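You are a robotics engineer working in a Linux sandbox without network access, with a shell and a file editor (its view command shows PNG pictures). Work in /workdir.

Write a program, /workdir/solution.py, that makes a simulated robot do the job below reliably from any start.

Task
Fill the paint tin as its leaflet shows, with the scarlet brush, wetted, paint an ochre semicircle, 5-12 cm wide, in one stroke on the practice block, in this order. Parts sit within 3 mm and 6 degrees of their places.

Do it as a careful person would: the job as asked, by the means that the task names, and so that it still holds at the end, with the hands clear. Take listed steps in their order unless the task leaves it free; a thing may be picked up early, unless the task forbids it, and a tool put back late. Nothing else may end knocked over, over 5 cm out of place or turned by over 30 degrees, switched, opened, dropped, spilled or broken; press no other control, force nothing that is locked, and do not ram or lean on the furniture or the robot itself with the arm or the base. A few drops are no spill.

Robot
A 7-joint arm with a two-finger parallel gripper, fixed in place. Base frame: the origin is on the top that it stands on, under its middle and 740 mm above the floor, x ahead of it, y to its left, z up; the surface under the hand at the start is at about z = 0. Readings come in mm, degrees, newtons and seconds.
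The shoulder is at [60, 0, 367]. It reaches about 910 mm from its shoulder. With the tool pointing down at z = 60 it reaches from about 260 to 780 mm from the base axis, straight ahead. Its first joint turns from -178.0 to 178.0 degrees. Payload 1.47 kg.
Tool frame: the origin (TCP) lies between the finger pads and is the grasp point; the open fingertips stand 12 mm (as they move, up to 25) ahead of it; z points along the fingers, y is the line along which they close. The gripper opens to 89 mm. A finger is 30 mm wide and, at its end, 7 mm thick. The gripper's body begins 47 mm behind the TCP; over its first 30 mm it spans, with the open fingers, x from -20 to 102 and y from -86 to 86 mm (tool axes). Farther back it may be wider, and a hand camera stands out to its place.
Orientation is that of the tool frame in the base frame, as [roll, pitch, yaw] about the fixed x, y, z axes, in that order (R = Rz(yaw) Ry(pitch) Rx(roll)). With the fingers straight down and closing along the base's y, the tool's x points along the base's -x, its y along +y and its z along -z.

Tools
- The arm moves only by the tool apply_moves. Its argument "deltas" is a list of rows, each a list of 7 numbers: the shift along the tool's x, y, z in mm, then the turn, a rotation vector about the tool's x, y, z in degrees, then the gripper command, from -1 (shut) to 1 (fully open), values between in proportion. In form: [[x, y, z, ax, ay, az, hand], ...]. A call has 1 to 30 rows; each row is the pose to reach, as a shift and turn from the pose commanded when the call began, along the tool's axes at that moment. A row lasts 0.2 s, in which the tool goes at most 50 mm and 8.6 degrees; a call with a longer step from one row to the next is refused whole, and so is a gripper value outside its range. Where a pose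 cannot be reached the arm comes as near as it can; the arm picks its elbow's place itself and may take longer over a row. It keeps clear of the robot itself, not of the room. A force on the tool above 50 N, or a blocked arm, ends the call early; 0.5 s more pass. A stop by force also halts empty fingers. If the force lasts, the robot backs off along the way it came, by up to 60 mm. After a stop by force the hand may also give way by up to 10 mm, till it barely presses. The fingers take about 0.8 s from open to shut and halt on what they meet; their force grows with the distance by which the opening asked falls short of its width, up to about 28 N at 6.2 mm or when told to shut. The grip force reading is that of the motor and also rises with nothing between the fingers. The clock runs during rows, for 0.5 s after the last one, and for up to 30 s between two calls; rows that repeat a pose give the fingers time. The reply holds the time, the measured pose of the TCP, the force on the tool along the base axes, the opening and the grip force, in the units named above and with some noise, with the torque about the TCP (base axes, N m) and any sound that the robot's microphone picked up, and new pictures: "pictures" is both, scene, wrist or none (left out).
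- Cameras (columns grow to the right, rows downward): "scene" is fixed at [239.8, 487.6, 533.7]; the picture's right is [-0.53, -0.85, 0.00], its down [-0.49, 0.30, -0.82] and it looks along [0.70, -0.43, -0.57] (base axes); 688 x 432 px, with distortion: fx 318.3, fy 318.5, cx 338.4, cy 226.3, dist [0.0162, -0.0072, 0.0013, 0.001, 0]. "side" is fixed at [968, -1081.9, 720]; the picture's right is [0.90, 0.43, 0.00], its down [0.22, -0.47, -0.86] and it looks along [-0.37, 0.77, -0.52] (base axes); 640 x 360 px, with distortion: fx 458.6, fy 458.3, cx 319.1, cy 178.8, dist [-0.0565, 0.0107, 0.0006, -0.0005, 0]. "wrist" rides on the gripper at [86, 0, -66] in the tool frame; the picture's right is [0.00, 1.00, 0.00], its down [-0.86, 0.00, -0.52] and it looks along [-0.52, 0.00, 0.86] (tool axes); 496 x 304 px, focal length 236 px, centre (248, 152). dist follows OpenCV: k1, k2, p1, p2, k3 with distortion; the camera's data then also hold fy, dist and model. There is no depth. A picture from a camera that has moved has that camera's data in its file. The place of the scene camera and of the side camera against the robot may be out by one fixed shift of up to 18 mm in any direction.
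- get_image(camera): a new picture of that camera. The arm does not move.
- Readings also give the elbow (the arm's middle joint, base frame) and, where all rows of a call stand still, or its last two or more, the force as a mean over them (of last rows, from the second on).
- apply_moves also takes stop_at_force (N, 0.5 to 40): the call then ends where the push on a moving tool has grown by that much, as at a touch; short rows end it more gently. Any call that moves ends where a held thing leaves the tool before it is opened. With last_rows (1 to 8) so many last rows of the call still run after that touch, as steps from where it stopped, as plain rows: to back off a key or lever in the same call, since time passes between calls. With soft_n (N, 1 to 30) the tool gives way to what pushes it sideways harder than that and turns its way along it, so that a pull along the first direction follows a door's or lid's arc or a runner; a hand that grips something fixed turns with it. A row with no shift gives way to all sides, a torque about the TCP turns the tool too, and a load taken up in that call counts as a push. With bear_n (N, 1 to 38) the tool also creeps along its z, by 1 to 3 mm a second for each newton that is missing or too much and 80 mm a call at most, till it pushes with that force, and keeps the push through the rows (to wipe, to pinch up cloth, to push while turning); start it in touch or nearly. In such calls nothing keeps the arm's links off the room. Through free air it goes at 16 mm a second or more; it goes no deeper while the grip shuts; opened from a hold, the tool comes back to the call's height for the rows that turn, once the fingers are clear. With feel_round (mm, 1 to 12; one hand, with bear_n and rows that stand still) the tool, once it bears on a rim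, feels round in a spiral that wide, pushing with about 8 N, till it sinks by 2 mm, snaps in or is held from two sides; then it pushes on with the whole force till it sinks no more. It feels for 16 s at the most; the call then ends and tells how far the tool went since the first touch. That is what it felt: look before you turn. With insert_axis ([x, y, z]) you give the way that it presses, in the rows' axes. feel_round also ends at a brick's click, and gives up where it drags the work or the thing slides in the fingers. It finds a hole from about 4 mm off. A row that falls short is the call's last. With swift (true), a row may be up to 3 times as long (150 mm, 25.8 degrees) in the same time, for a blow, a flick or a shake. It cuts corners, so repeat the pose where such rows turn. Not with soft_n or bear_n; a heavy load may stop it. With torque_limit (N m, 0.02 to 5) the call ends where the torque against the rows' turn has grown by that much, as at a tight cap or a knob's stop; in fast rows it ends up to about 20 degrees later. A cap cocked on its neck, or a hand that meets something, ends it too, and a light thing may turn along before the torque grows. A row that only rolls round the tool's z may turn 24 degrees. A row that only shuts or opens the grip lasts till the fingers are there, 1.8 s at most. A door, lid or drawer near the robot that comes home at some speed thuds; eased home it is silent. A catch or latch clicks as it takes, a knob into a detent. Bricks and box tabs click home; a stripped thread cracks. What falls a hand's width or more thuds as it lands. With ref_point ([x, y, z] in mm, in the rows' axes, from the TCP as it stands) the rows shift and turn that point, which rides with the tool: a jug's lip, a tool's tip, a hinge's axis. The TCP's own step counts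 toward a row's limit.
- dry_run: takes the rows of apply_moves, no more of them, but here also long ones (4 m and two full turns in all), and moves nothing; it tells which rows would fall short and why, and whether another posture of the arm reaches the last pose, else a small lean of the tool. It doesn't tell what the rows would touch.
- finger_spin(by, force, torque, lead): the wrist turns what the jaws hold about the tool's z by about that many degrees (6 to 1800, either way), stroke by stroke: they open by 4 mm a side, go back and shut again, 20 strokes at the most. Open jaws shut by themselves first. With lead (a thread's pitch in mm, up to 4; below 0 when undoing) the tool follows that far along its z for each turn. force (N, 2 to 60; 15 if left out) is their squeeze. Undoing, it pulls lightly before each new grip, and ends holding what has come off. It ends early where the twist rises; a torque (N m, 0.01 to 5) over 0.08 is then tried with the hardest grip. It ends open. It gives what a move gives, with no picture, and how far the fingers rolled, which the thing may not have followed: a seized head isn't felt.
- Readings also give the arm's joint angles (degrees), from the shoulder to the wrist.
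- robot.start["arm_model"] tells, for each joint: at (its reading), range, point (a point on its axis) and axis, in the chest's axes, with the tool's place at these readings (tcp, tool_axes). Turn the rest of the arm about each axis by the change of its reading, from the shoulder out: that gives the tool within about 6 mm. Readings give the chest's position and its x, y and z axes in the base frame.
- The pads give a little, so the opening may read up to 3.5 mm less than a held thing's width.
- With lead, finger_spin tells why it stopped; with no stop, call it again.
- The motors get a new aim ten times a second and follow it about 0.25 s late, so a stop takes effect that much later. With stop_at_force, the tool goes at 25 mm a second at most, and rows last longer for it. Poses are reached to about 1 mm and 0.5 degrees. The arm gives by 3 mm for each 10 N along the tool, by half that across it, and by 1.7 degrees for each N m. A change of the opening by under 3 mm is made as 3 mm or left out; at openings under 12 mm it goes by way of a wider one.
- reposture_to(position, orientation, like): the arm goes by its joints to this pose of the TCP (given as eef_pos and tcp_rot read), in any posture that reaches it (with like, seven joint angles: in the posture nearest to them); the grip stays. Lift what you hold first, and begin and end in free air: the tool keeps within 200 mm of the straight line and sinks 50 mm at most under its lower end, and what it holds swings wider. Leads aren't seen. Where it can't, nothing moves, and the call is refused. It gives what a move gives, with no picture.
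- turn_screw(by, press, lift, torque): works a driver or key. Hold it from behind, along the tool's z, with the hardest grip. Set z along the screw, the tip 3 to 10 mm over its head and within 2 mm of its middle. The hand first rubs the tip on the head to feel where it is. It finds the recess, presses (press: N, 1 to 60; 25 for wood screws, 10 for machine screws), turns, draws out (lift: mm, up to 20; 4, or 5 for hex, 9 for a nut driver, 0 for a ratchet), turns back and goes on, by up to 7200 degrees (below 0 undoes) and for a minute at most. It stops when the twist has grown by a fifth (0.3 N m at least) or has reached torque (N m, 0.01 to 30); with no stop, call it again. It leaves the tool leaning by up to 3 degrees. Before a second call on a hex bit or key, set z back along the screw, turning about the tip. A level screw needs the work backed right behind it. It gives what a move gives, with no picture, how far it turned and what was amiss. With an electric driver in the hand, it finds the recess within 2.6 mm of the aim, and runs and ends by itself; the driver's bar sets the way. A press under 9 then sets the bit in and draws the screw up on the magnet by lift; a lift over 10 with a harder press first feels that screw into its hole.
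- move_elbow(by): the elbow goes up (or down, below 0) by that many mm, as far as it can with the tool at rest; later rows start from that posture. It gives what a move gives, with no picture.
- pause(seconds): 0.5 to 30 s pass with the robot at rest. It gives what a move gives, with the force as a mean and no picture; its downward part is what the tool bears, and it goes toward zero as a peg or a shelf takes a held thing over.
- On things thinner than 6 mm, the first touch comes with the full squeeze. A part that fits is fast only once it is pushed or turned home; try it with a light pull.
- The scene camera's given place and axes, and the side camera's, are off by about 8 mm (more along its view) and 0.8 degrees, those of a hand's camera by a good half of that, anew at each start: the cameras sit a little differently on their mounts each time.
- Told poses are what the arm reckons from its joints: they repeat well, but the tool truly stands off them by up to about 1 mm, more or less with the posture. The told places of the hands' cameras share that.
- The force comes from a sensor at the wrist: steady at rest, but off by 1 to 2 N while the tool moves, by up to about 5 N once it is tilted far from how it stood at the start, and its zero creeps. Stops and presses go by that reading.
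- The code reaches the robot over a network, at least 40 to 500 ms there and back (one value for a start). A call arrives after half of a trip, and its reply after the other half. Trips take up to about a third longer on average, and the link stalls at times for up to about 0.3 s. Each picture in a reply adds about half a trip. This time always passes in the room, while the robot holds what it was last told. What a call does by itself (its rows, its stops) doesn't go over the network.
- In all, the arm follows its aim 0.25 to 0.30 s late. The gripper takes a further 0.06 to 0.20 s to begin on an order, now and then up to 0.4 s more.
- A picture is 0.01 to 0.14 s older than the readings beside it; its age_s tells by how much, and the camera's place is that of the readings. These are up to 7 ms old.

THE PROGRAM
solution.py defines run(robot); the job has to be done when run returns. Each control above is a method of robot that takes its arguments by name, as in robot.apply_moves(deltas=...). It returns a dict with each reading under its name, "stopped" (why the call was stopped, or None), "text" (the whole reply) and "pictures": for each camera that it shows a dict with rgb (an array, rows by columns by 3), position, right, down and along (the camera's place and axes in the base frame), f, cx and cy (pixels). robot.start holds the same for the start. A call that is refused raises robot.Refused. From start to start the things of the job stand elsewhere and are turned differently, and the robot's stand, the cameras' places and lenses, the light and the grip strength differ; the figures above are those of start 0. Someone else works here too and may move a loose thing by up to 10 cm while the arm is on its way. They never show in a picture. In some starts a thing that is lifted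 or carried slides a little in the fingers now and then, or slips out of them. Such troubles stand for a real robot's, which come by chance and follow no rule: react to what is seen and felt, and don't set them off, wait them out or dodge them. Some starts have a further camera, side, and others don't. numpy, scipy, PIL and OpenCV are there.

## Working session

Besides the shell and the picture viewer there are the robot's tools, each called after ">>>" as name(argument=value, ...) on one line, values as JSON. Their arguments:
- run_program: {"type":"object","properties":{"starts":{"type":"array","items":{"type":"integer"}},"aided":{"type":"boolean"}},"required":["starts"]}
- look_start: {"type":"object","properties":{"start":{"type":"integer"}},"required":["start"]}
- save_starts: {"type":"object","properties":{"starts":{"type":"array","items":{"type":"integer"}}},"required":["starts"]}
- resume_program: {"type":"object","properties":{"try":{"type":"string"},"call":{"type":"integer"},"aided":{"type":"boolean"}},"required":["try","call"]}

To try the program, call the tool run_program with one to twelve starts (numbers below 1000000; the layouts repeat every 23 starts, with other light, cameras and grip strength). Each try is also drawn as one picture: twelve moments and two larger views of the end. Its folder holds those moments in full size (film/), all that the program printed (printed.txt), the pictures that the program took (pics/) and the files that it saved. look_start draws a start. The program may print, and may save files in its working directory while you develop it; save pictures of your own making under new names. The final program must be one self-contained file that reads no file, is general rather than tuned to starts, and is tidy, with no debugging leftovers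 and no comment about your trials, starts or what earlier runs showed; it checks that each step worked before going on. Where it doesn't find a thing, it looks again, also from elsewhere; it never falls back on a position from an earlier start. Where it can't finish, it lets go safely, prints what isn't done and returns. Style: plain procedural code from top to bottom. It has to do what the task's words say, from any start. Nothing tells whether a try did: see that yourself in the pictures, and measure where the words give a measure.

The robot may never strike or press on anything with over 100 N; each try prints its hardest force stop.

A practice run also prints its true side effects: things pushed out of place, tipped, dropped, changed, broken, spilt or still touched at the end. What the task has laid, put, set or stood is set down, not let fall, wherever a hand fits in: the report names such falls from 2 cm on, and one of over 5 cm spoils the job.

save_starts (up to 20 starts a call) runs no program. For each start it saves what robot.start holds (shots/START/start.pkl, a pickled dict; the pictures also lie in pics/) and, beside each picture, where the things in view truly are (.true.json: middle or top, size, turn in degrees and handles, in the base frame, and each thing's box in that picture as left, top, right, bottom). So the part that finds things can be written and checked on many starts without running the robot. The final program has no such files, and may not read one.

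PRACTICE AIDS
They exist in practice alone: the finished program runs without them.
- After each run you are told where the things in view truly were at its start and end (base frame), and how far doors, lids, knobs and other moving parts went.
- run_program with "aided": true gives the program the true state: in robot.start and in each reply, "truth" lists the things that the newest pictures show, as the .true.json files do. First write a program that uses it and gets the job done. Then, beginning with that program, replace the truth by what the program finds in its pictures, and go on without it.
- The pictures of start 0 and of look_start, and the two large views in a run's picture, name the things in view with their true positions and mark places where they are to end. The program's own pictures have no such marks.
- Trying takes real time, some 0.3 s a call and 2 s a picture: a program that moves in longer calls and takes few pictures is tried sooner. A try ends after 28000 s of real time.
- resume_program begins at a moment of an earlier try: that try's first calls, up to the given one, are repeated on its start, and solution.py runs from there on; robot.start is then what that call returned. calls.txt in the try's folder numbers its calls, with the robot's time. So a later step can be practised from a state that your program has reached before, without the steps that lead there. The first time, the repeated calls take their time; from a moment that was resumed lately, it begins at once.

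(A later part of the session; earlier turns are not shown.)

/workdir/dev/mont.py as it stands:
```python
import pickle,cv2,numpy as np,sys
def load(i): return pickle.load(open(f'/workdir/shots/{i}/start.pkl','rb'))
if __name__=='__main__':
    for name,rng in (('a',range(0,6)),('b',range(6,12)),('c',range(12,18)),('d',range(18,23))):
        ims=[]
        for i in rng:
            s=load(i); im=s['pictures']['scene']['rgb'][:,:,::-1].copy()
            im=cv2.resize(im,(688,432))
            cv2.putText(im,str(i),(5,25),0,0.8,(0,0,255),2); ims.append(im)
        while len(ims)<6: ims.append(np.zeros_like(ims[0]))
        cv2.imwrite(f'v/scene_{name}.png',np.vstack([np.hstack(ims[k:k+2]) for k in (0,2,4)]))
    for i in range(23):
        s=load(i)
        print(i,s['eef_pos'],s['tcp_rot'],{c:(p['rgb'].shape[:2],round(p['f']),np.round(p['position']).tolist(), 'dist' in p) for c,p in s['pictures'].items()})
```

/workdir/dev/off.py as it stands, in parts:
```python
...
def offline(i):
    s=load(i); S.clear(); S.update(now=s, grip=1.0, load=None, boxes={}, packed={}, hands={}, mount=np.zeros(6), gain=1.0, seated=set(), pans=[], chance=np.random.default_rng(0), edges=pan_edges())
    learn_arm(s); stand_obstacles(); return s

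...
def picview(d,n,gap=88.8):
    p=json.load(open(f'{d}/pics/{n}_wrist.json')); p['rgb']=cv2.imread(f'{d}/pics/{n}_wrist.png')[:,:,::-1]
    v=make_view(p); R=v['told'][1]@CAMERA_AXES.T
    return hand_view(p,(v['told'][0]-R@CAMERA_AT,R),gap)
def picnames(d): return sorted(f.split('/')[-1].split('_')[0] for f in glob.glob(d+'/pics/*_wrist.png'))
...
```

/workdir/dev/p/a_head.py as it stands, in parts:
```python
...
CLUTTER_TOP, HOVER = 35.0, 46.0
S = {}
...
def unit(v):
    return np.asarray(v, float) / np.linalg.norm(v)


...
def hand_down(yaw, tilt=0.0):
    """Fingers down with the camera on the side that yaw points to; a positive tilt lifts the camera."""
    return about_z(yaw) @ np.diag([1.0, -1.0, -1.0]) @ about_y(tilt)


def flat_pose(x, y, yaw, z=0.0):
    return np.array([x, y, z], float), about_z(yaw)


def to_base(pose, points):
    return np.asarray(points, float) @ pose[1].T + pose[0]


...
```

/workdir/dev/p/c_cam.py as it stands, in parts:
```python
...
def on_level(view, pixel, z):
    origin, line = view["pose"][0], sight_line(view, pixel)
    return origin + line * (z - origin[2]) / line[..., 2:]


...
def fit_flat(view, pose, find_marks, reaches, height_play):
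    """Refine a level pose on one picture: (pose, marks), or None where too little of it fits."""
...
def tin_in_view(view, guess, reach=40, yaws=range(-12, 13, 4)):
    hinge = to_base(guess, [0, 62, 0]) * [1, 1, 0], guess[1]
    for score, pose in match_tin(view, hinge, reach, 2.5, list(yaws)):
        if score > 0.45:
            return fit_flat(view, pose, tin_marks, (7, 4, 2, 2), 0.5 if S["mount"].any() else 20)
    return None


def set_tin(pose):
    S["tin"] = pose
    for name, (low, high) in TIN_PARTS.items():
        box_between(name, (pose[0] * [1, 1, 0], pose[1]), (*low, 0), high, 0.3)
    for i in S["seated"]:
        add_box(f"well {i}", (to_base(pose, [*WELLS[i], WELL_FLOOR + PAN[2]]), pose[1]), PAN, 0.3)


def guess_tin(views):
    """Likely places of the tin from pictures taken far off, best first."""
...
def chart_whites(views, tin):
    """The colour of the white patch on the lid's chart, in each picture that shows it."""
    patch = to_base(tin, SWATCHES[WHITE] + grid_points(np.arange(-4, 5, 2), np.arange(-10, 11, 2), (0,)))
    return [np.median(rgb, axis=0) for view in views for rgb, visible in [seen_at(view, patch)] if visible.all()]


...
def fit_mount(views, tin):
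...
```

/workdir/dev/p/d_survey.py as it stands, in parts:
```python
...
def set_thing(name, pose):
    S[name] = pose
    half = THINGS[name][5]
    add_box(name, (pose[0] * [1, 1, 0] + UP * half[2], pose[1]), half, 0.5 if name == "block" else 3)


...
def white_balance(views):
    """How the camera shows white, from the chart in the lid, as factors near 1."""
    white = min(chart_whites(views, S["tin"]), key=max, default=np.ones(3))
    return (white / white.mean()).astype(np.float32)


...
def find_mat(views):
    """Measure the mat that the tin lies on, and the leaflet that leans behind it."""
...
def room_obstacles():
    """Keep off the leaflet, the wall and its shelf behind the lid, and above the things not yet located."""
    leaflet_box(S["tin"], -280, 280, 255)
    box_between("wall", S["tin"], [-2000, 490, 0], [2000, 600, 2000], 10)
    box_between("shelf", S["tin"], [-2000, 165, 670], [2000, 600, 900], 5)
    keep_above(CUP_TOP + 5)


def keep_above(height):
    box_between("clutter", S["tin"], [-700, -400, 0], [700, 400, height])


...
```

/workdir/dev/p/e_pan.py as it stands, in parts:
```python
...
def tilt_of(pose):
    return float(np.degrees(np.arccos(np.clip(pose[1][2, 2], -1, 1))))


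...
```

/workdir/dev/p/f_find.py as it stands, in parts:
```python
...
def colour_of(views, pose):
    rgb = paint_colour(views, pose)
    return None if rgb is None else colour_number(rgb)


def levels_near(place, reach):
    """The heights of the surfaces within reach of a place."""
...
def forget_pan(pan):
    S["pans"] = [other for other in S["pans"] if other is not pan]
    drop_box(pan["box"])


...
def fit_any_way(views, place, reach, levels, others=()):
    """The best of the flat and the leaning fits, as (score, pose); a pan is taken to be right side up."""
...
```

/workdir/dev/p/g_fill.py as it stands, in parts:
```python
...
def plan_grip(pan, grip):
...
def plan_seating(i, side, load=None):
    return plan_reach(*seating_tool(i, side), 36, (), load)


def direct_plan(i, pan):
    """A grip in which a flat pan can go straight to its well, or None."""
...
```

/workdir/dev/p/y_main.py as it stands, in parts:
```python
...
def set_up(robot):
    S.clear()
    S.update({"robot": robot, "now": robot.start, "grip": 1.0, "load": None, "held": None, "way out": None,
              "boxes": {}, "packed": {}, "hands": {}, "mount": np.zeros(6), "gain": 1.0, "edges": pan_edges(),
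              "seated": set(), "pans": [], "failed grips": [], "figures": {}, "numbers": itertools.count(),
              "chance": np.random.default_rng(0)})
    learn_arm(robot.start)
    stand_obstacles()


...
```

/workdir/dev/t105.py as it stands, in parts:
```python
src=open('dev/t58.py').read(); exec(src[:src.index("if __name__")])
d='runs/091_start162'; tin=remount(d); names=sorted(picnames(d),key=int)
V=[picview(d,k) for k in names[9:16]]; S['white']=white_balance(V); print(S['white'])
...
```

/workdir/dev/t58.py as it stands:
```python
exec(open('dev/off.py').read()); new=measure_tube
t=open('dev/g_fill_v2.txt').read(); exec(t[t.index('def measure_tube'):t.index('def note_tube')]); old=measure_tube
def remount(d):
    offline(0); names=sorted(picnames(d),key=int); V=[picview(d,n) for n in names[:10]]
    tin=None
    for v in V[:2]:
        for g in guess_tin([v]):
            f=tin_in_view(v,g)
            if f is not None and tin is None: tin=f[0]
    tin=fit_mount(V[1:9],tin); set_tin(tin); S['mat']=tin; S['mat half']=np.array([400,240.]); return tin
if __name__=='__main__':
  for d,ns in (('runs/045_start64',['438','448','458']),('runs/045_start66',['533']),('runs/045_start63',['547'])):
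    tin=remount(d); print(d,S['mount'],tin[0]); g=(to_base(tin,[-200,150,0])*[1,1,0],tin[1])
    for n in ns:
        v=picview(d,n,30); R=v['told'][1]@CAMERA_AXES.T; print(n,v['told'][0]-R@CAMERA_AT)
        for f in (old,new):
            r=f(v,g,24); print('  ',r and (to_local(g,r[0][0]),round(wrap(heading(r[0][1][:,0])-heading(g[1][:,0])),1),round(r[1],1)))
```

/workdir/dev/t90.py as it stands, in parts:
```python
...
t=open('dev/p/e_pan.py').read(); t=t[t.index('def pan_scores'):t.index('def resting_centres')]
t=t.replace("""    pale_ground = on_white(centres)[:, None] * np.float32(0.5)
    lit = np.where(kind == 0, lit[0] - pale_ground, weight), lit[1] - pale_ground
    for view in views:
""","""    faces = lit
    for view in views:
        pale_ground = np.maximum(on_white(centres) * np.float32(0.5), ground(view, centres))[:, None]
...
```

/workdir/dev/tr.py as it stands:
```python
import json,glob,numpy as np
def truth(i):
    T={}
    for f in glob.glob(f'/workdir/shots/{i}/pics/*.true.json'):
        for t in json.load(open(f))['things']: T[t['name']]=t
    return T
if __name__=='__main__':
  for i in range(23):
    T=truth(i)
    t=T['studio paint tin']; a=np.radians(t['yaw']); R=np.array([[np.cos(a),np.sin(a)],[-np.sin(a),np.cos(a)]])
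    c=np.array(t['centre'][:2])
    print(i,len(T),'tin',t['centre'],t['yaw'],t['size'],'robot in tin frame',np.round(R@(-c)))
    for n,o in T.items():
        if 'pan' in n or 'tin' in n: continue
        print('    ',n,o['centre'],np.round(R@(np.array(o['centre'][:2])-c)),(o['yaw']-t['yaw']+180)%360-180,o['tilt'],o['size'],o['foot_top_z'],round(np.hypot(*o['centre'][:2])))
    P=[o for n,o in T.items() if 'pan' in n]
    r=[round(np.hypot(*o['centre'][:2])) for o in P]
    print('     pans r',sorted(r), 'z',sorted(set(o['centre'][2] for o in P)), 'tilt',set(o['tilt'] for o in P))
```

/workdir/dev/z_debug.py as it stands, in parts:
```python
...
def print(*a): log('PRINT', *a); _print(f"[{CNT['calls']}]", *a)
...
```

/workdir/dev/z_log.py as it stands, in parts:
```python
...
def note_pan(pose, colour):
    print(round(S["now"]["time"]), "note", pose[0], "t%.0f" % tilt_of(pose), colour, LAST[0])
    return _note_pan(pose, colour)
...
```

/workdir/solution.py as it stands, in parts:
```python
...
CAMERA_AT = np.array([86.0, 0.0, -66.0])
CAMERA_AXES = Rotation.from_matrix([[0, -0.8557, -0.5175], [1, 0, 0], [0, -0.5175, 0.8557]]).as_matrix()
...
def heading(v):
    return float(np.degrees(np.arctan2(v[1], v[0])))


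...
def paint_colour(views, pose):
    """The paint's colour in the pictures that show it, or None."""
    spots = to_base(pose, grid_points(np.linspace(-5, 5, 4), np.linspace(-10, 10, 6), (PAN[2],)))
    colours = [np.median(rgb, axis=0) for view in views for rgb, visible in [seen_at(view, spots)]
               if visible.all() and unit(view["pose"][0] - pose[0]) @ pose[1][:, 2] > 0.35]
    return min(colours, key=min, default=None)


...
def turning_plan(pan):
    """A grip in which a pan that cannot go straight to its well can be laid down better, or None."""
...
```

```bash
cd /workdir && cat dev/p/b_arm.py dev/p/d_survey.py
```

```text
# ---------------------------------------------------------------- arm model

def learn_arm(start):
    model, chest = start["arm_model"], np.array(start["chest position"])
    S["arm"] = {"at": np.array(model["at"]), "range": np.array(model["range"]),
                "point": np.array(model["point"]) + chest,
                "axis": np.array([unit(a) for a in model["axis"]]),
                "tcp": np.array(model["tcp"]) + chest,
                "tool": Rotation.from_matrix(np.array(model["tool_axes"]).T).as_matrix()}
    S["shoulder"] = S["arm"]["point"][1]


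def forward(q):
    """The tool's position and rotation, and each joint's point and axis."""
    arm, R, t = S["arm"], np.eye(3), np.zeros(3)
    points, axes = np.empty((7, 3)), np.empty((7, 3))
    for i in range(7):
        points[i], axes[i] = R @ arm["point"][i] + t, R @ arm["axis"][i]
        R = R @ turn(arm["axis"][i], q[i] - arm["at"][i])
        t = points[i] - R @ arm["point"][i]
    return R @ arm["tcp"] + t, R @ arm["tool"], points, axes


def solve_near(p, R, seed, tidy=False):
    """Joint angles for a pose, from a seed; tidy also brings the elbow over the arm's plane."""
    q, weight = np.array(seed, float), np.array([0, 0, 1, 0, 0.25, 0, 0])
    for step in range(45):
        here, axes_now, points, axes = forward(q)
        error = np.r_[p - here, 200 * cv2.Rodrigues(R @ axes_now.T)[0].ravel()]
        miss = np.linalg.norm(error)
        if miss < 0.2 and (not tidy or step > 10):
            return q
        if step > 20 and miss > 15:
            return None
        J = np.r_[np.cross(axes, here - points).T, 200 * axes.T]
        change = np.degrees(J.T @ np.linalg.solve(J @ J.T + 16 * np.eye(6), error))
        if tidy and step < 14:
            null = np.linalg.svd(J)[2][-1]
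            change -= null * np.clip(0.7 * (null @ (weight * q)) / (null @ (weight * null) + 0.02), -10, 10)
        q += change * min(1.0, 25 / max(np.abs(change).max(), 1e-9))
    return None


def within_limits(q, margin=4.0):
    low, high = S["arm"]["range"].T
    return q is not None and np.all(q > low + margin) and np.all(q < high - margin) and q[3] > 28


def postures(p, R):
    """The elbow-up postures that reach a pose, the plainest first."""
    wrist = p - 247 * R[:, 2] - S["shoulder"]
    if np.linalg.norm(wrist) > 715:
        return []
    found, steep = [], R[2, 2] < -0.9
    for fifth, sixth in ((0, 30 * steep), (90, 60), (-90, 60)):
        if steep and any(abs(q[2]) < 15 for q in found):
            break
        q = np.array([heading(wrist), 25, 0, 120, fifth, sixth, 0.0])
        M = forward(q)[1].T @ R
        q[6] = np.degrees(np.arctan2(M[1, 0] - M[0, 1], M[0, 0] + M[1, 1]))
        q = solve_near(p, R, q, tidy=True)
        if q is not None:
            q[::2] = wrap(q[::2])
            if within_limits(q) and abs(q[2]) < 60 and all(np.abs(q - k).max() > 15 for k in found):
                found.append(q)
    return sorted(found, key=awkwardness)


def awkwardness(q):
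    return (0.3 * abs(q[2]) + 0.15 * abs(q[4]) + max(0, 55 - q[3]) + 2 * max(0, q[3] - 170)
            + 0.5 * max(0, abs(q[2]) - 25) + max(0, abs(q[6]) - 150) + max(0, abs(q[4]) - 150) + max(0, -q[5] - 75))


# ---------------------------------------------------------------- obstacles

def add_box(name, pose, half, margin=1.0):
    S["boxes"][name] = (np.array(pose[0], float), np.array(pose[1], float), np.array(half, float), margin)
    S["packed"] = {}


def drop_box(name):
    S["boxes"].pop(name, None)
    S["packed"] = {}


def box_between(name, frame, low, high, margin=1.0):
    low, high = np.array(low, float), np.array(high, float)
    add_box(name, (to_base(frame, (low + high) / 2), frame[1]), (high - low) / 2, margin)


def room_around(balls, ignore=()):
    """The least free distance between balls (x, y, z, radius) and the known obstacles."""
    key = tuple(ignore)
    if key not in S["packed"]:
        kept = [box for name, box in S["boxes"].items() if name not in ignore]
        S["packed"][key] = [np.array(column) for column in zip(*kept)]
    centre, axes, half, margin = S["packed"][key]
    over = np.abs((balls[None, :, :3] - centre[:, None]) @ axes) - half[:, None]
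    distance = np.linalg.norm(np.maximum(over, 0), axis=2) + np.minimum(over.max(axis=2), 0)
    return float((distance - balls[:, 3] - margin[:, None]).min())


def hand_balls(gap):
    """Balls in the tool frame that cover the hand at an opening."""
    key = round(gap)
    if key not in S["hands"]:
        tip, half = tip_ahead(key), key / 2
        side = [[x, half + y, tip - z, 0] for x in (-15, -7.5, 0, 7.5, 15)
                for y, z in ((0, 0), (7, 0), (0, 7), (7, 7), (0, 16), (13, 16), (13, 30), (0, 30))]
        side += [[x, half + 8, tip - 48, 12] for x in (-8, 8)]
        side += [[0, half * 0.85 + 26, tip - 60, 13], [0, half * 0.72 + 43, tip - 78, 14]]
        side += [[x, y, -49, 3] for x in (-23, 23) for y in (0, 25, 49)]
        side += [[0, 26, -74, 29], [0, 22, -106, 35], [0, 16, -136, 40]]
        middle = [[91, 0, -83, 24], [60, 0, -108, 14], [-42, 0, -102, 30],
                  [0, 0, -172, 52], [0, 0, -215, 46], [0, 0, -255, 48]]
        S["hands"][key] = np.r_[side, np.array(side) * [1, -1, 1, 1], middle]
    return S["hands"][key]


def hand_room(p, R, gap, ignore=(), load=None):
    balls = hand_balls(gap) if load is None else np.r_[hand_balls(gap), load]
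    return room_around(np.c_[balls[:, :3] @ R.T + p, balls[:, 3]], ignore)


def arm_room(points):
    along = np.linspace(0, 1, 5)[:, None]
    return room_around(np.c_[points[5] + along * (points[3] - points[5]), [68, 78, 72, 72, 80]], ("column",))


def posture_room(q, gap, ignore=(), load=None):
    p, R, points, _ = forward(q)
    return min(hand_room(p, R, gap, ignore, load), arm_room(points))


def posture_for(p, R, gap, ignore=(), load=None, room=0.0):
    """A posture for the pose in which hand and arm are free, or None."""
    if hand_room(p, R, gap, ignore, load) >= room:
        for q in postures(p, R):
            if arm_room(forward(q)[2]) >= 0:
                return q
    return None


def follow_poses(q, poses, gap, ignore=(), load=None, room=0.0, margin=2.0):
    """The posture after passing through the poses from q, or None if one is blocked or out of reach."""
    for p, R in poses:
        q = solve_near(p, R, q)
        if not within_limits(q, margin) or posture_room(q, gap, ignore, load) < room:
            return None
    return q


def stand_obstacles():
    base = flat_pose(0, 0, 0)
    box_between("table", base, [-2000, -2000, -100], [2000, 2000, 0])
    box_between("stand", base, [-141, -132, 67], [141, 219, 101], 4)
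    box_between("foot", base, [-100, -100, 0], [100, 110, 70], 4)
    box_between("column", base, [-15, -75, 100], [135, 75, 470], 8)
    box_between("post", base, [-135, 140, 100], [-65, 210, 900], 8)


# ---------------------------------------------------------------- moving

def command(name, **arguments):
    try:
        reply = getattr(S["robot"], name)(**arguments)
    except S["robot"].Refused as refusal:
        raise Trouble(f"{name} was refused: {refusal}")
    S["now"] = reply
    return reply


def tool_pose():
    now = S["now"]
    return np.array(now["eef_pos"], float), Rotation.from_euler("xyz", now["tcp_rot"], degrees=True).as_matrix()


def joints():
    return np.array(S["now"]["joint angles"], float)


def opening():
    return float(S["now"]["finger_gap"])


def run_rows(poses, **options):
    """One call through the poses; tells whether something stopped it."""
    here, axes = tool_pose()
    rows = [[float(v) for v in (*(axes.T @ (p - here)), *rotation_vector(axes.T @ R), S["grip"])]
            for p, R in poses]
    return bool(command("apply_moves", deltas=rows, **options)["stopped"])


def move_to(p, R=None, step=30.0, **options):
    """Move straight to a pose; tells whether something stopped the move."""
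    while True:
        here, axes = tool_pose()
        spin = rotation_vector(axes.T @ (axes if R is None else R))
        count = int(max(1, np.ceil(np.linalg.norm(p - here) / step), np.ceil(np.linalg.norm(spin) / 7)))
        parts = [i / count for i in range(1, min(count, 29) + 1)]
        poses = [(here + (p - here) * t, axes @ turn(spin, t)) for t in parts + parts[-1:]]
        stopped = run_rows(poses, **options)
        if stopped or count <= 29:
            return stopped


def move_by(shift, step=30.0, **options):
    return move_to(tool_pose()[0] + shift, None, step, **options)


def set_opening(gap):
    S["grip"] = float(np.clip(gap / 44.5 - 1, -1, 1))
    run_rows([tool_pose()] * 2)


def way_is_free(route, gap, load):
    """Whether the straight joint moves through the postures keep off all obstacles, as far as the two ends allow."""
    ends = forward(route[0]), forward(route[-1])
    hand_rooms = [(p, hand_room(p, R, gap, (), load)) for p, R, *_ in ends]
    arm_need = min(7, *(arm_room(points) - 2 for _, _, points, _ in ends))
    for a, b in zip(route, route[1:]):
        count = int(np.ceil(np.abs((b - a) * [3, 3, 2, 2, 1, 1, 0.5]).max() / 4)) + 1
        for t in np.arange(1, count + 1) / count:
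            p, R, points, _ = forward(a + t * (b - a))
            hand_need = min(7, *(room - 1 + 0.1 * np.linalg.norm(p - end) for end, room in hand_rooms))
            if hand_room(p, R, gap, (), load) < hand_need or arm_room(points) < arm_need:
                return False
    return True


def plan_way(begin, goal, gap, load):
    """Postures from begin to goal, over the lowest of several arches that is free."""
    start, end = forward(begin)[0], forward(goal)[0]
    count = int(np.ceil(np.abs((goal - begin) * [1 / 30, 1 / 25, 1 / 45, 1 / 40, 1 / 60, 1 / 45, 1 / 165]).max()))
    for lift, pull in ((0, 0), (20, 0), (45, 0), (45, 70), (90, 0), (90, 90), (160, 60), (160, 170), (240, 220)):
        parts = [i / count for i in range(1, count)]
        route = [begin]
        for t in ([0] + parts + [1] if lift else parts):
            q = begin + t * (goal - begin)
            p, R = forward(q)[:2]
            outward = (p - S["shoulder"]) * [1, 1, 0]
            p = p - unit(outward) * np.clip(np.linalg.norm(outward) - 330, -pull, pull)
            p[2] = start[2] + t * (end[2] - start[2]) + lift
            route.append(solve_near(p, R, q))
        route.append(goal)
        if all(within_limits(q, 1) for q in route[1:]) and way_is_free(route, gap, load):
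            return route[1:]
    return None


def swing(begin, end):
    """Go along one leg of a way; tells whether something stopped the arm.

    It goes by its joints. Where that is refused, or is not free from a posture that the arm has taken up
    by itself, the tool follows the planned leg in rows.
    """
    p, R = forward(end)[:2]
    if np.abs(joints() - begin).max() < 20 or way_is_free([joints(), end], opening(), S["load"]):
        with contextlib.suppress(Trouble):
            angles = Rotation.from_matrix(R).as_euler("xyz", degrees=True).tolist()
            return bool(command("reposture_to", position=p.tolist(), orientation=angles, like=end.tolist())["stopped"])
    count = int(np.abs(end - begin) @ [3, 3, 2, 2, 1, 1, 1] / 7) + 3
    way = [forward(begin + t * (end - begin))[:2] for t in np.linspace(0, 1, count)]
    for first in range(0, count, 20):
        poses = way[first:first + 20]
        if run_rows(poses + poses[-1:]) or np.linalg.norm(tool_pose()[0] - poses[-1][0]) > 5:
            return True
    return False


def detours(begin, goal):
    """Postures to go through where there is no direct way: upright ones, then some by chance near either end."""
    for part in (0.5, 0, 1):
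        first, *_, last = begin + part * (goal - begin)
        yield np.array([first, 0, 0, 130, 0, 50, last])
    for end in (begin, goal) * 20:
        yield end + S["chance"].uniform(-1, 1, 7) * [20, 15, 20, 25, 35, 35, 35] - [0, 15, 0, 0, 0, 0, 0]


def find_way(begin, goal, gap, load):
    """A free way between two postures, if need be by a detour, or None."""
    route = plan_way(begin, goal, gap, load)
    for via in detours(begin, goal) if route is None else ():
        if within_limits(via) and posture_room(via, gap, (), load) > 15:
            first = plan_way(begin, via, gap, load)
            second = first and plan_way(via, goal, gap, load)
            if second:
                return first + second
    return route


def travel_if_free(goal):
    """Go through free air to a posture, with whatever is held: False if there is no way, or no posture."""
    route = None if goal is None else find_way(joints(), goal, opening(), S["load"])
    if route is None:
        return False
    for begin, end in zip([joints()] + route, route):
        if swing(begin, end):
            raise Trouble(f"the arm stopped on its way ({S['now']['stopped'] or 'it fell short'})")
    return True


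def travel(goal):
    if not travel_if_free(goal):
        raise Trouble("no free way")


def effort(q):
    return awkwardness(q) + 0.12 * np.abs((q - joints()) * [1, 1, 1, 1, 1, 1, 0.6]).max()


# ---------------------------------------------------------------- the bench

def bench_grid(z, pitch):
    return level_grid(S["tin"], BENCH_LOW, BENCH_HIGH, z, pitch)


def clear_sight(view, points):
    """Where a picture shows the points, steeply enough from above."""
    line = points - view["pose"][0]
    steep = np.linalg.norm(line[..., :2], axis=-1) < -1.15 * line[..., 2]
    return seen_at(view, points)[1] & steep & ~stand_hides(view["pose"][0], points, 2)


def survey(height, slant=None):
    """Pictures from above that together show the bench within the arm's reach."""
    cells = bench_grid(10, 10)
    wanted = np.linalg.norm(cells - S["shoulder"] * [1, 1, 0], axis=2) < 900
    wanted &= ~stand_hides(cells + 900 * UP, cells, 15)
    views = []
    for _ in range(16):
        density = cv2.GaussianBlur(wanted.astype(np.float32), (0, 0), 6, borderType=cv2.BORDER_CONSTANT) * wanted
        if density.max() < 0.05:
            break
        target = cells.reshape(-1, 3)[density.argmax()]
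        wanted &= np.linalg.norm(cells - target, axis=2) > 40
        try:
            views.append(look_at(target, height, slant))
        except Trouble:
            continue
        wanted &= cv2.erode(clear_sight(views[-1], cells).astype(np.uint8), np.ones((5, 5), np.uint8)) == 0
    return views


def draw_block(x, y):
    """The block's border, leaving out the middle that gets painted."""
    return painted(x, [(within(x, y, (0, 0), BLOCK + 14), MAT_GREY), (within(x, y, (0, 0), BLOCK), 235),
                       (within(x, y, (0, 0), BLOCK - 11), np.nan)])


def draw_cup(x, y):
    off = np.abs(np.hypot(x, y) - CUP_RADIUS + 1.7)
    return painted(x, [(off < 7, (90, 98, 95)), (off < 1.7, (165, 178, 170))])


def draw_tube(x, y):
    return painted(x, [(within(x, y, (0, 0), (58, 5)) | within(x, y, (0, 0), (28, 11)), (90, 98, 95)),
                       (within(x, y, (0, 0), (50.5, 4)), (200, 195, 190)),
                       (within(np.abs(x), y, (BAND + 1, 0), (1.9, 4.5)), (55, 52, 52))])


def draw_brush(x, y):
    """The brush about its middle, with the tip towards -x."""
    body = np.abs(y) < np.interp(x, [-100, -90, -83, -54, -25, 0, 100], [0.3, 3.3, 2.5, 3.6, 5.1, 5, 2.2], 0, 0)
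    return painted(x, [(within(x, y, (0, 0), (107, 7)), (95, 100, 97)), (body, (85, 65, 58)),
                       (body & (x > -83), (185, 183, 178)), (body & (x > -54), (160, 38, 48))])


# For each thing: its drawing, the drawing's radius and height, after what turn it looks the same, the
# least score that counts as found, and the half size of the box that holds it.
THINGS = {"block": (draw_block, 128, PAPER_TOP, 180, 0.7, (*BLOCK, PAPER_TOP / 2)),
          "cup": (draw_cup, 40, CUP_TOP, 1, 0.35, (CUP_RADIUS, CUP_RADIUS, CUP_TOP / 2)),
          "tube": (draw_tube, 60, TUBE_LEVEL, 180, 0.45, (51, 5, 14.5)),
          "brush": (draw_brush, 108, BRUSH_LEVEL, 360, 0.6, (101, 5.5, 16.5))}

# The brush is told mainly by its red, which shows on any ground, and so it is also looked for on other things.
WEIGHTS = {"brush": (0.3, 1, 0.3)}


def set_thing(name, pose):
    S[name] = pose
    half = THINGS[name][5]
    add_box(name, (pose[0] * [1, 1, 0] + UP * half[2], pose[1]), half, 0.5 if name == "block" else 3)


def note_rests(name):
    places, half = RESTS[name]
    for x in places:
        add_box(f"rest {x}", (to_base(S[name], [x, 0, half[2]]), S[name][1]), half, 0.5)


def refine_thing(name, views, pose, z=None, stages=((8, 1.0, 1.0), (1.5, 0.5, 0.4))):
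    draw, radius, level, period = THINGS[name][:4]
    for reach, pitch, step in stages:
        yaws = step * np.arange(-2, 3) if period > 1 else [0]
        score, pose = best_matches(views, draw, radius, z or level, pose, reach, pitch, yaws,
                                   weights=WEIGHTS.get(name, 1))[0]
    return score, pose


def locate_thing(name, views, frame, reach):
    """A thing's pose within reach of a frame's origin, or None."""
    draw, radius, level, period, needed = THINGS[name][:5]
    found = best_matches(views, draw, radius, level, frame, reach, 2.5, np.arange(0, period, 4), 2,
                         None if name in WEIGHTS else lambda points: taken(points, name), WEIGHTS.get(name, 1))
    found = [refine_thing(name, views, pose, stages=[(5, 1.0, 1.0)]) for _, pose in found]
    score, pose = max(found, key=lambda match: match[0])
    return pose if score > needed else None


def find_again(name, distance):
    """Look for a thing where it was, and failing that all over the bench: the picture from close by."""
    for _ in range(2):
        view = look_at(S[name][0] + UP * THINGS[name][2], distance)
        pose = locate_thing(name, [view], S[name], 20)
        if pose is not None:
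            set_thing(name, pose)
            return view
        pose = locate_thing(name, survey(300), (S["tin"][0] * [1, 1, 0], S["tin"][1]), 450)
        if pose is not None:
            set_thing(name, pose)
    raise Trouble(f"the {name} was not found")


def on_tin(points, margin=0.0):
    x, y, _ = np.moveaxis(to_local(S["tin"], points), -1, 0)
    return within(x, y, (0, 63), (82 + margin, 126 + margin))


def over_tray(point):
    return bool(np.all(np.abs(to_local(S["tin"], point)[:2]) < TRAY))


def on_block(points):
    return np.all(np.abs(to_local(S["block"], points)[..., :2]) < BLOCK, axis=-1)


def on_white(points):
    return on_tin(points) | on_block(points)


def white_balance(views):
    """How the camera shows white, from the chart in the lid, as factors near 1."""
    white = min(chart_whites(views, S["tin"]), key=max, default=np.ones(3))
    return (white / white.mean()).astype(np.float32)


def warmth(rgb):
    rgb = rgb / S["white"]
    return (rgb[..., 0] - rgb[..., 2]) / (rgb.sum(axis=-1) + 30)


def find_mat(views):
    """Measure the mat that the tin lies on, and the leaflet that leans behind it."""
    points = bench_grid(MAT_TOP, 1.5)
    rgb, known = from_above(views, points)
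    grey = np.median(warmth(rgb[known & on_tin(points, 25) & ~on_tin(points, 8)]))
    plain = known & (warmth(rgb) < grey + 0.05) & (rgb[..., 0] < 215) | on_tin(points)
    plain = cv2.morphologyEx(plain.astype(np.uint8), cv2.MORPH_CLOSE, np.ones((3, 3), np.uint8))
    plain = cv2.morphologyEx(plain, cv2.MORPH_OPEN, np.ones((31, 31), np.uint8))
    labels = cv2.connectedComponents(plain)[1]
    spots = to_local(S["tin"], points[labels == np.median(labels[on_tin(points)])])[:, :2]
    centre, _, yaw = cv2.minAreaRect(spots.astype(np.float32))
    yaw = wrap(yaw, 90)
    spots = (spots - centre) @ about_z(yaw)[:2, :2]
    S["mat"] = to_base(S["tin"], [*centre, 0]) * [1, 1, 0], S["tin"][1] @ about_z(yaw)
    S["mat half"] = half = np.abs(spots).max(axis=0) + 0.7
    box_between("mat", S["mat"], [*-half, 0], [*half, MAT_TOP], 0.5)

    points = level_grid(S["mat"], (-half[0], half[1] + 12), (half[0], half[1] + 100), 0, 1.5)
    rgb, known = from_above(views, points)
    wood = np.median(warmth(rgb[:6][known[:6]]))
    paper = (known & (warmth(rgb) < 0.55 * wood)).astype(np.uint8)
    paper = cv2.morphologyEx(cv2.medianBlur(paper, 3), cv2.MORPH_OPEN, np.ones((3, 41), np.uint8))
    rows = np.nonzero(paper.sum(axis=1) > 120)[0]
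    if len(rows):
        foot = to_local(S["mat"], points[rows[0]])
        run = foot[paper[rows[0]:rows[0] + 12].any(axis=0), 0]
        leaflet_box(S["mat"], min(run.min(), run.max() - 430) - 8, max(run.max(), run.min() + 430) + 8, foot[0, 1] - 1)


def leaflet_box(frame, left, right, foot):
    box_between("leaflet", (to_base(frame, [0, foot, 0]), frame[1] @ about_x(-LEAFLET_LEAN)),
                [left, 0, 0], [right, 120, 330], 2)


def room_obstacles():
    """Keep off the leaflet, the wall and its shelf behind the lid, and above the things not yet located."""
    leaflet_box(S["tin"], -280, 280, 255)
    box_between("wall", S["tin"], [-2000, 490, 0], [2000, 600, 2000], 10)
    box_between("shelf", S["tin"], [-2000, 165, 670], [2000, 600, 900], 5)
    keep_above(CUP_TOP + 5)


def keep_above(height):
    box_between("clutter", S["tin"], [-700, -400, 0], [700, 400, height])


def on_mat(point, margin=0.0):
    return bool(np.all(np.abs(to_local(S["mat"], point)[:2]) < S["mat half"] + margin))


def taken(points, but=None):
    """Where the tin and the other things that are known stand."""
    covered = on_tin(points, 4)
    for name, extra in (("block", 3), ("cup", 8), ("tube", 7), ("brush", 9), ("leaflet", 7)):
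        if name in S["boxes"] and name != but:
            centre, axes, half, _ = S["boxes"][name]
            covered |= np.all(np.abs(to_local((centre, axes), points)) < half + [3, extra, 60], axis=-1)
    return covered


def peaks_of(strength, points, least):
    strength = cv2.GaussianBlur(strength, (0, 0), 4.5)
    peaks = (strength == cv2.dilate(strength, np.ones((25, 25), np.uint8))) & (strength > least)
    return list(points[peaks][np.argsort(-strength[peaks])])


def standing_out(rgb):
    """How much each spot differs from its surroundings both along and across, which straight edges do not."""
    changes = []
    for line in (np.ones((1, 41), np.uint8), np.ones((41, 1), np.uint8)):
        ground = [cv2.morphologyEx(cv2.morphologyEx(rgb, first, line), second, line)
                  for first, second in itertools.permutations((cv2.MORPH_OPEN, cv2.MORPH_CLOSE))]
        change = contrasts(rgb - (ground[0] + ground[1]) / 2)
        change[..., 0] *= np.where(change[..., 0] > 0, 1.0, 0.7)
        changes.append(np.linalg.norm(change, axis=2))
    return np.minimum(*changes)


def loose_spots(views):
    """Places where something new of a pan's size stands out from the bench, the clearest first."""
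    points = bench_grid(14, 1.5)
    free = ~taken(points)
    total, weights = np.zeros(free.shape), np.full(free.shape, 1e-6)
    for view in views:
        clear = clear_sight(view, points) & free
        if clear.any():
            weight = clear * np.exp(-(np.linalg.norm((points - view["pose"][0])[..., :2], axis=2) / 130) ** 2)
            total += weight * np.minimum(standing_out(filled(seen_at(view, points)[0], clear)), 70)
            weights += weight
    for pan in S["pans"]:
        total[np.linalg.norm((points - pan["pose"][0])[..., :2], axis=2) < 18] = 0
    return peaks_of(total / weights, points, 14)


def new_spots(before, view):
    """Places where something has come to lie since an earlier picture from the same posture."""
    points = bench_grid(18, 1.5)
    clear = clear_sight(view, points) & clear_sight(before, points)
    for i in S["seated"]:
        clear &= ~within(*np.moveaxis(to_local(S["tin"], points)[..., :2], -1, 0), WELLS[i], PAN + 7)
    now, then = seen_at(view, points)[0], seen_at(before, points)[0]
    change = np.linalg.norm(contrasts(now - np.clip(now, cv2.erode(then, None), cv2.dilate(then, None))), axis=2)
    standing = np.reshape(loose_spots([view]), (-1, 3))
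    return [spot for spot in peaks_of(np.minimum(change, 70) * clear, points, 20)
            if taken(spot, "leaflet") or np.any(np.linalg.norm(standing - spot, axis=1) < 18)]
```

```bash
cd /workdir && cat > dev/t106.py <<'E'
src=open('dev/t58.py').read(); exec(src[:src.index("if __name__")])
d='runs/091_start162'; tin=remount(d); names=sorted(picnames(d),key=int)
m=S['mount']; s=offline(162); S['mount']=m; set_tin(tin); room_obstacles(); S['numbers']=itertools.count(); S['failed grips']=[]
print(names[:40])
V=[picview(d,k) for k in names[9:26]]; S['white']=white_balance(V); print(S['white'],np.array(chart_whites(V,tin)))
find_mat(V); print(S['mat'],S['mat half'])
set_thing('block',flat_pose(695,220,0)); keep_above(CLUTTER_TOP)
S['seated']={0,1}
f=fit_flat(picview(d,'238',36),tin,tin_marks,(4,2,2),0.5); set_tin(f[0]); print(f[0])
for side in (180,0): print(side,plan_seating(2,side) is not None)
for ks in (('258','262','264'),('280','283','285'),('302','305','307'),('323','326','328'),('386','389','391')):
    views=[picview(d,k,31) for k in ks]
    place=on_level(views[0],views[0]['centre']+[0,-0.08*236],5.5)
    lv=levels_near(place,26)
    sc,pose=fit_any_way(views,place,11,lv); c=colour_of(views,pose)
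    pan=note_pan(pose,c); print(lv,round(sc),pose[0],tilt_of(pose),c,direct_plan(2,pan) is not None,[plan_grip(pan,(t,0,0,3,-.5)) is not None for t in (0,180)]); forget_pan(pan)
E
python3 dev/t106.py
```

```text
['000', '004', '008', '010', '013', '015', '018', '020', '024', '028', '031', '035', '040', '043', '049', '054', '057', '063', '067', '071', '075', '080', '084', '087', '090', '093', '096', '099', '102', '104', '107', '111', '114', '116', '118', '122', '124', '128', '131', '133']
[1.04 1.02 0.94] [[225.94 223.08 204.69]
 [190.35 188.36 172.59]
 [222.59 226.43 220.88]
 [228.83 229.77 217.61]
 [225.42 229.13 222.5 ]
 [225.45 228.47 218.76]
 [214.97 219.09 211.78]]
(array([488.  , 304.13,   0.  ]), array([[ 1.,  0.,  0.],
       [-0.,  1.,  0.],
       [ 0.,  0.,  1.]])) [399.7  160.45]
(array([486.75, 229.73,   0.34]), array([[ 1.,  0.,  0.],
       [-0.,  1.,  0.],
       [ 0.,  0.,  1.]]))
180 True
0 True
[0.0] 111 [447.89  85.71   5.5 ] 8.537736462515939e-07 2 True [True, True]
[0.0] 108 [447.45  85.7    5.5 ] 8.537736462515939e-07 2 True [True, True]
[0.0] 110 [447.77  85.57   5.5 ] 1.4787793334710982e-06 2 True [True, True]
[0.0] 109 [447.02  84.95   5.5 ] 1.4787793334710982e-06 2 True [True, True]
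[0.0] 108 [446.86  85.72   5.5 ] 0.0 2 True [True, True]
```

```bash
cd /workdir && cat >> dev/t106.py <<'E'
for k in ('202','206','219','222','242','267','289','310','332','353','373','394','417','437','521','544','563','585'):
    v=picview(d,k,30); R=v['told'][1]@CAMERA_AXES.T; print(k,(v['told'][0]-R@CAMERA_AT),R[:,2],round(heading(R[:,1])))
for ks in (('258','262','264','267'),('280','283','285','289'),('386','389','391','394')):
    views=[picview(d,k,31) for k in ks]
    place=on_level(views[0],views[0]['centre']+[0,-0.08*236],5.5)
    sc,pose=fit_any_way(views[:3],place,11,[0.]); c=colour_of(views,pose)
    pan=note_pan(pose,c); t=turning_plan(pan); print(t['grip'],t['tool'][0]+t['lift'],heading(t['tool'][1][:,1]),[colour_of([v],pose) for v in views],[paint_colour([v],pose) for v in views]); forget_pan(pan)
E
python3 dev/t106.py | tail -22; diff <(sed 's/ //g' runs/091_start162/solution.py) <(sed 's/ //g' dev/sol_v9.py) | head
```

```text
[0.0] 108 [446.86  85.72   5.5 ] 0.0 2 True [True, True]
202 [383.98  73.54  86.66] [ 0. -0. -1.] -16
206 [387.4   85.04  73.4 ] [-0.02 -0.02 -1.  ] -93
219 [436.84  91.6   87.13] [ 0. -0. -1.] 123
222 [428.09  88.54  77.14] [ 0. -0. -1.] 176
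242 [512.93 447.95  73.25] [ 0.03 -0.01 -1.  ] -37
267 [447.36  85.76  73.42] [-0.01 -0.01 -1.  ] -37
289 [447.1   86.75  72.98] [-0.02 -0.02 -1.  ] -37
310 [446.35  86.88  73.09] [ 0.01 -0.02 -1.  ] -37
332 [445.88  86.16  73.89] [ 0.01 -0.02 -1.  ] -36
353 [444.73  90.06  73.79] [ 0.02 -0.05 -1.  ] -35
373 [446.75  87.44  73.29] [ 0.   -0.02 -1.  ] -34
394 [448.09  84.69  76.91] [-0.01  0.   -1.  ] 55
417 [461.17 103.93  73.38] [-0.02 -0.01 -1.  ] -33
437 [449.37  83.54  76.91] [ 0.01  0.   -1.  ] 56
521 [386.1   84.75  73.25] [ 0.01  0.02 -1.  ] -14
544 [428.59  85.41  77.73] [ 0.   -0.01 -1.  ] -104
563 [430.49  74.45  77.22] [-0.12 -0.11 -0.99] -14
585 [448.61  84.4   76.98] [-0.01 -0.01 -1.  ] -103
(270, 0, 0, 0, np.float64(3.75)) [447.9   85.65  73.05] -36.87678336659513 [2, 2, 2, 2] [array([218.48, 132.09,  83.71], dtype=float32), array([232.24, 132.93,  72.92], dtype=float32), array([210.31, 123.59,  77.27], dtype=float32), array([203.  , 126.7 ,  88.34], dtype=float32)]
(270, 0, 0, 0, np.float64(3.75)) [447.43  85.73  73.05] -37.04509934193429 [2, 2, 2, 2] [array([234.36, 141.33,  91.53], dtype=float32), array([223.63, 128.07,  70.69], dtype=float32), array([210.5 , 124.88,  78.09], dtype=float32), array([221.12, 139.54,  99.6 ], dtype=float32)]
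(270, 0, 0, 0, np.float64(3.75)) [446.82  85.66  73.05] -34.55696820009799 [2, 2, 2, 2] [array([206.68, 121.43,  76.71], dtype=float32), array([226.24, 126.9 ,  65.77], dtype=float32), array([220.6 , 132.43,  83.17], dtype=float32), array([227.82, 146.54, 104.19], dtype=float32)]
```

```bash
cd /workdir && cat > dev/t107.py <<'E'
exec(open('dev/off.py').read())
def calviews(d):
    offline(0); names=sorted(picnames(d),key=int); V=[picview(d,n) for n in names[1:16]]
    k=0
    while abs((V[k]['told'][0]-V[k]['told'][1]@CAMERA_AXES.T@CAMERA_AT)[2]-360)<3: k+=1
    v=V[k-1]; tin=[f[0] for g in guess_tin([v]) for f in [tin_in_view(v,g)] if f is not None][0]
    C=[]
    for v in V[k:k+8]:
        R=v['told'][1]@CAMERA_AXES.T; p=v['told'][0]-R@CAMERA_AT
        for yaw, tilt, distance, aside in ((0, 0, 230, 0.45), (0, 0, 230, 0), (180, 0, 230, -0.45), (180, 0, 230, 0),
                                       (-90, 25, 280, 0.5), (-90, 25, 280, -0.5), (90, 25, 220, 0), (-90, -5, 190, 0),
                                       (45, 25, 250, 0), (135, 25, 250, 0), (-30, 25, 230, 0), (-150, 25, 230, 0)):
            R2 = hand_down(heading(tin[1][:, 0]) + yaw, tilt)
            p2 = to_base(tin, [0, 40, 18]) - R2 @ (CAMERA_AT + distance * CAMERA_AXES @ unit([aside, -0.1, 1]))
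            if np.linalg.norm(p-p2)<6 and np.abs(R-R2).max()<.05: C.append(v)
    return C,tin
if __name__=='__main__':
  for d in sorted(glob.glob('runs/091_*')):
    n=int(d.split('start')[1]); t=truth(n%23)['studio paint tin']
    C,tin=calviews(d); tin=fit_mount(C,tin)
    print(n,len(C),'mount',S['mount'],'tin-true',tin[0]-[*t['centre'][:2],0])
E
python3 dev/t107.py
```

```text
159 8 mount [ 3.37 -3.43  3.48  0.46 -0.43  0.32] tin-true [ 0.24 -0.77 -0.17]
160 8 mount [-0.82  5.61 -4.34 -0.24 -0.02  0.12] tin-true [-0.61 -0.06  0.07]
161 8 mount [ 1.19  0.79  5.14 -0.07  0.11 -0.32] tin-true [ 0.38 -0.48 -0.79]
162 8 mount [-1.05 -4.05  8.74 -0.12 -0.29  0.33] tin-true [-1.93 -0.59  2.85]
163 8 mount [-2.92  2.57 10.78 -0.35 -0.14  0.04] tin-true [ 0.55  0.26 -0.29]Traceback (most recent call last):
  File "/workdir/dev/t107.py", line 20, in <module>
    C,tin=calviews(d); tin=fit_mount(C,tin)
                           ~~~~~~~~~^^^^^^^
  File "/workdir/dev/p/c_cam.py", line 341, in fit_mount
    raise Trouble("too few clear pictures of the tin")
Trouble: too few clear pictures of the tin
```

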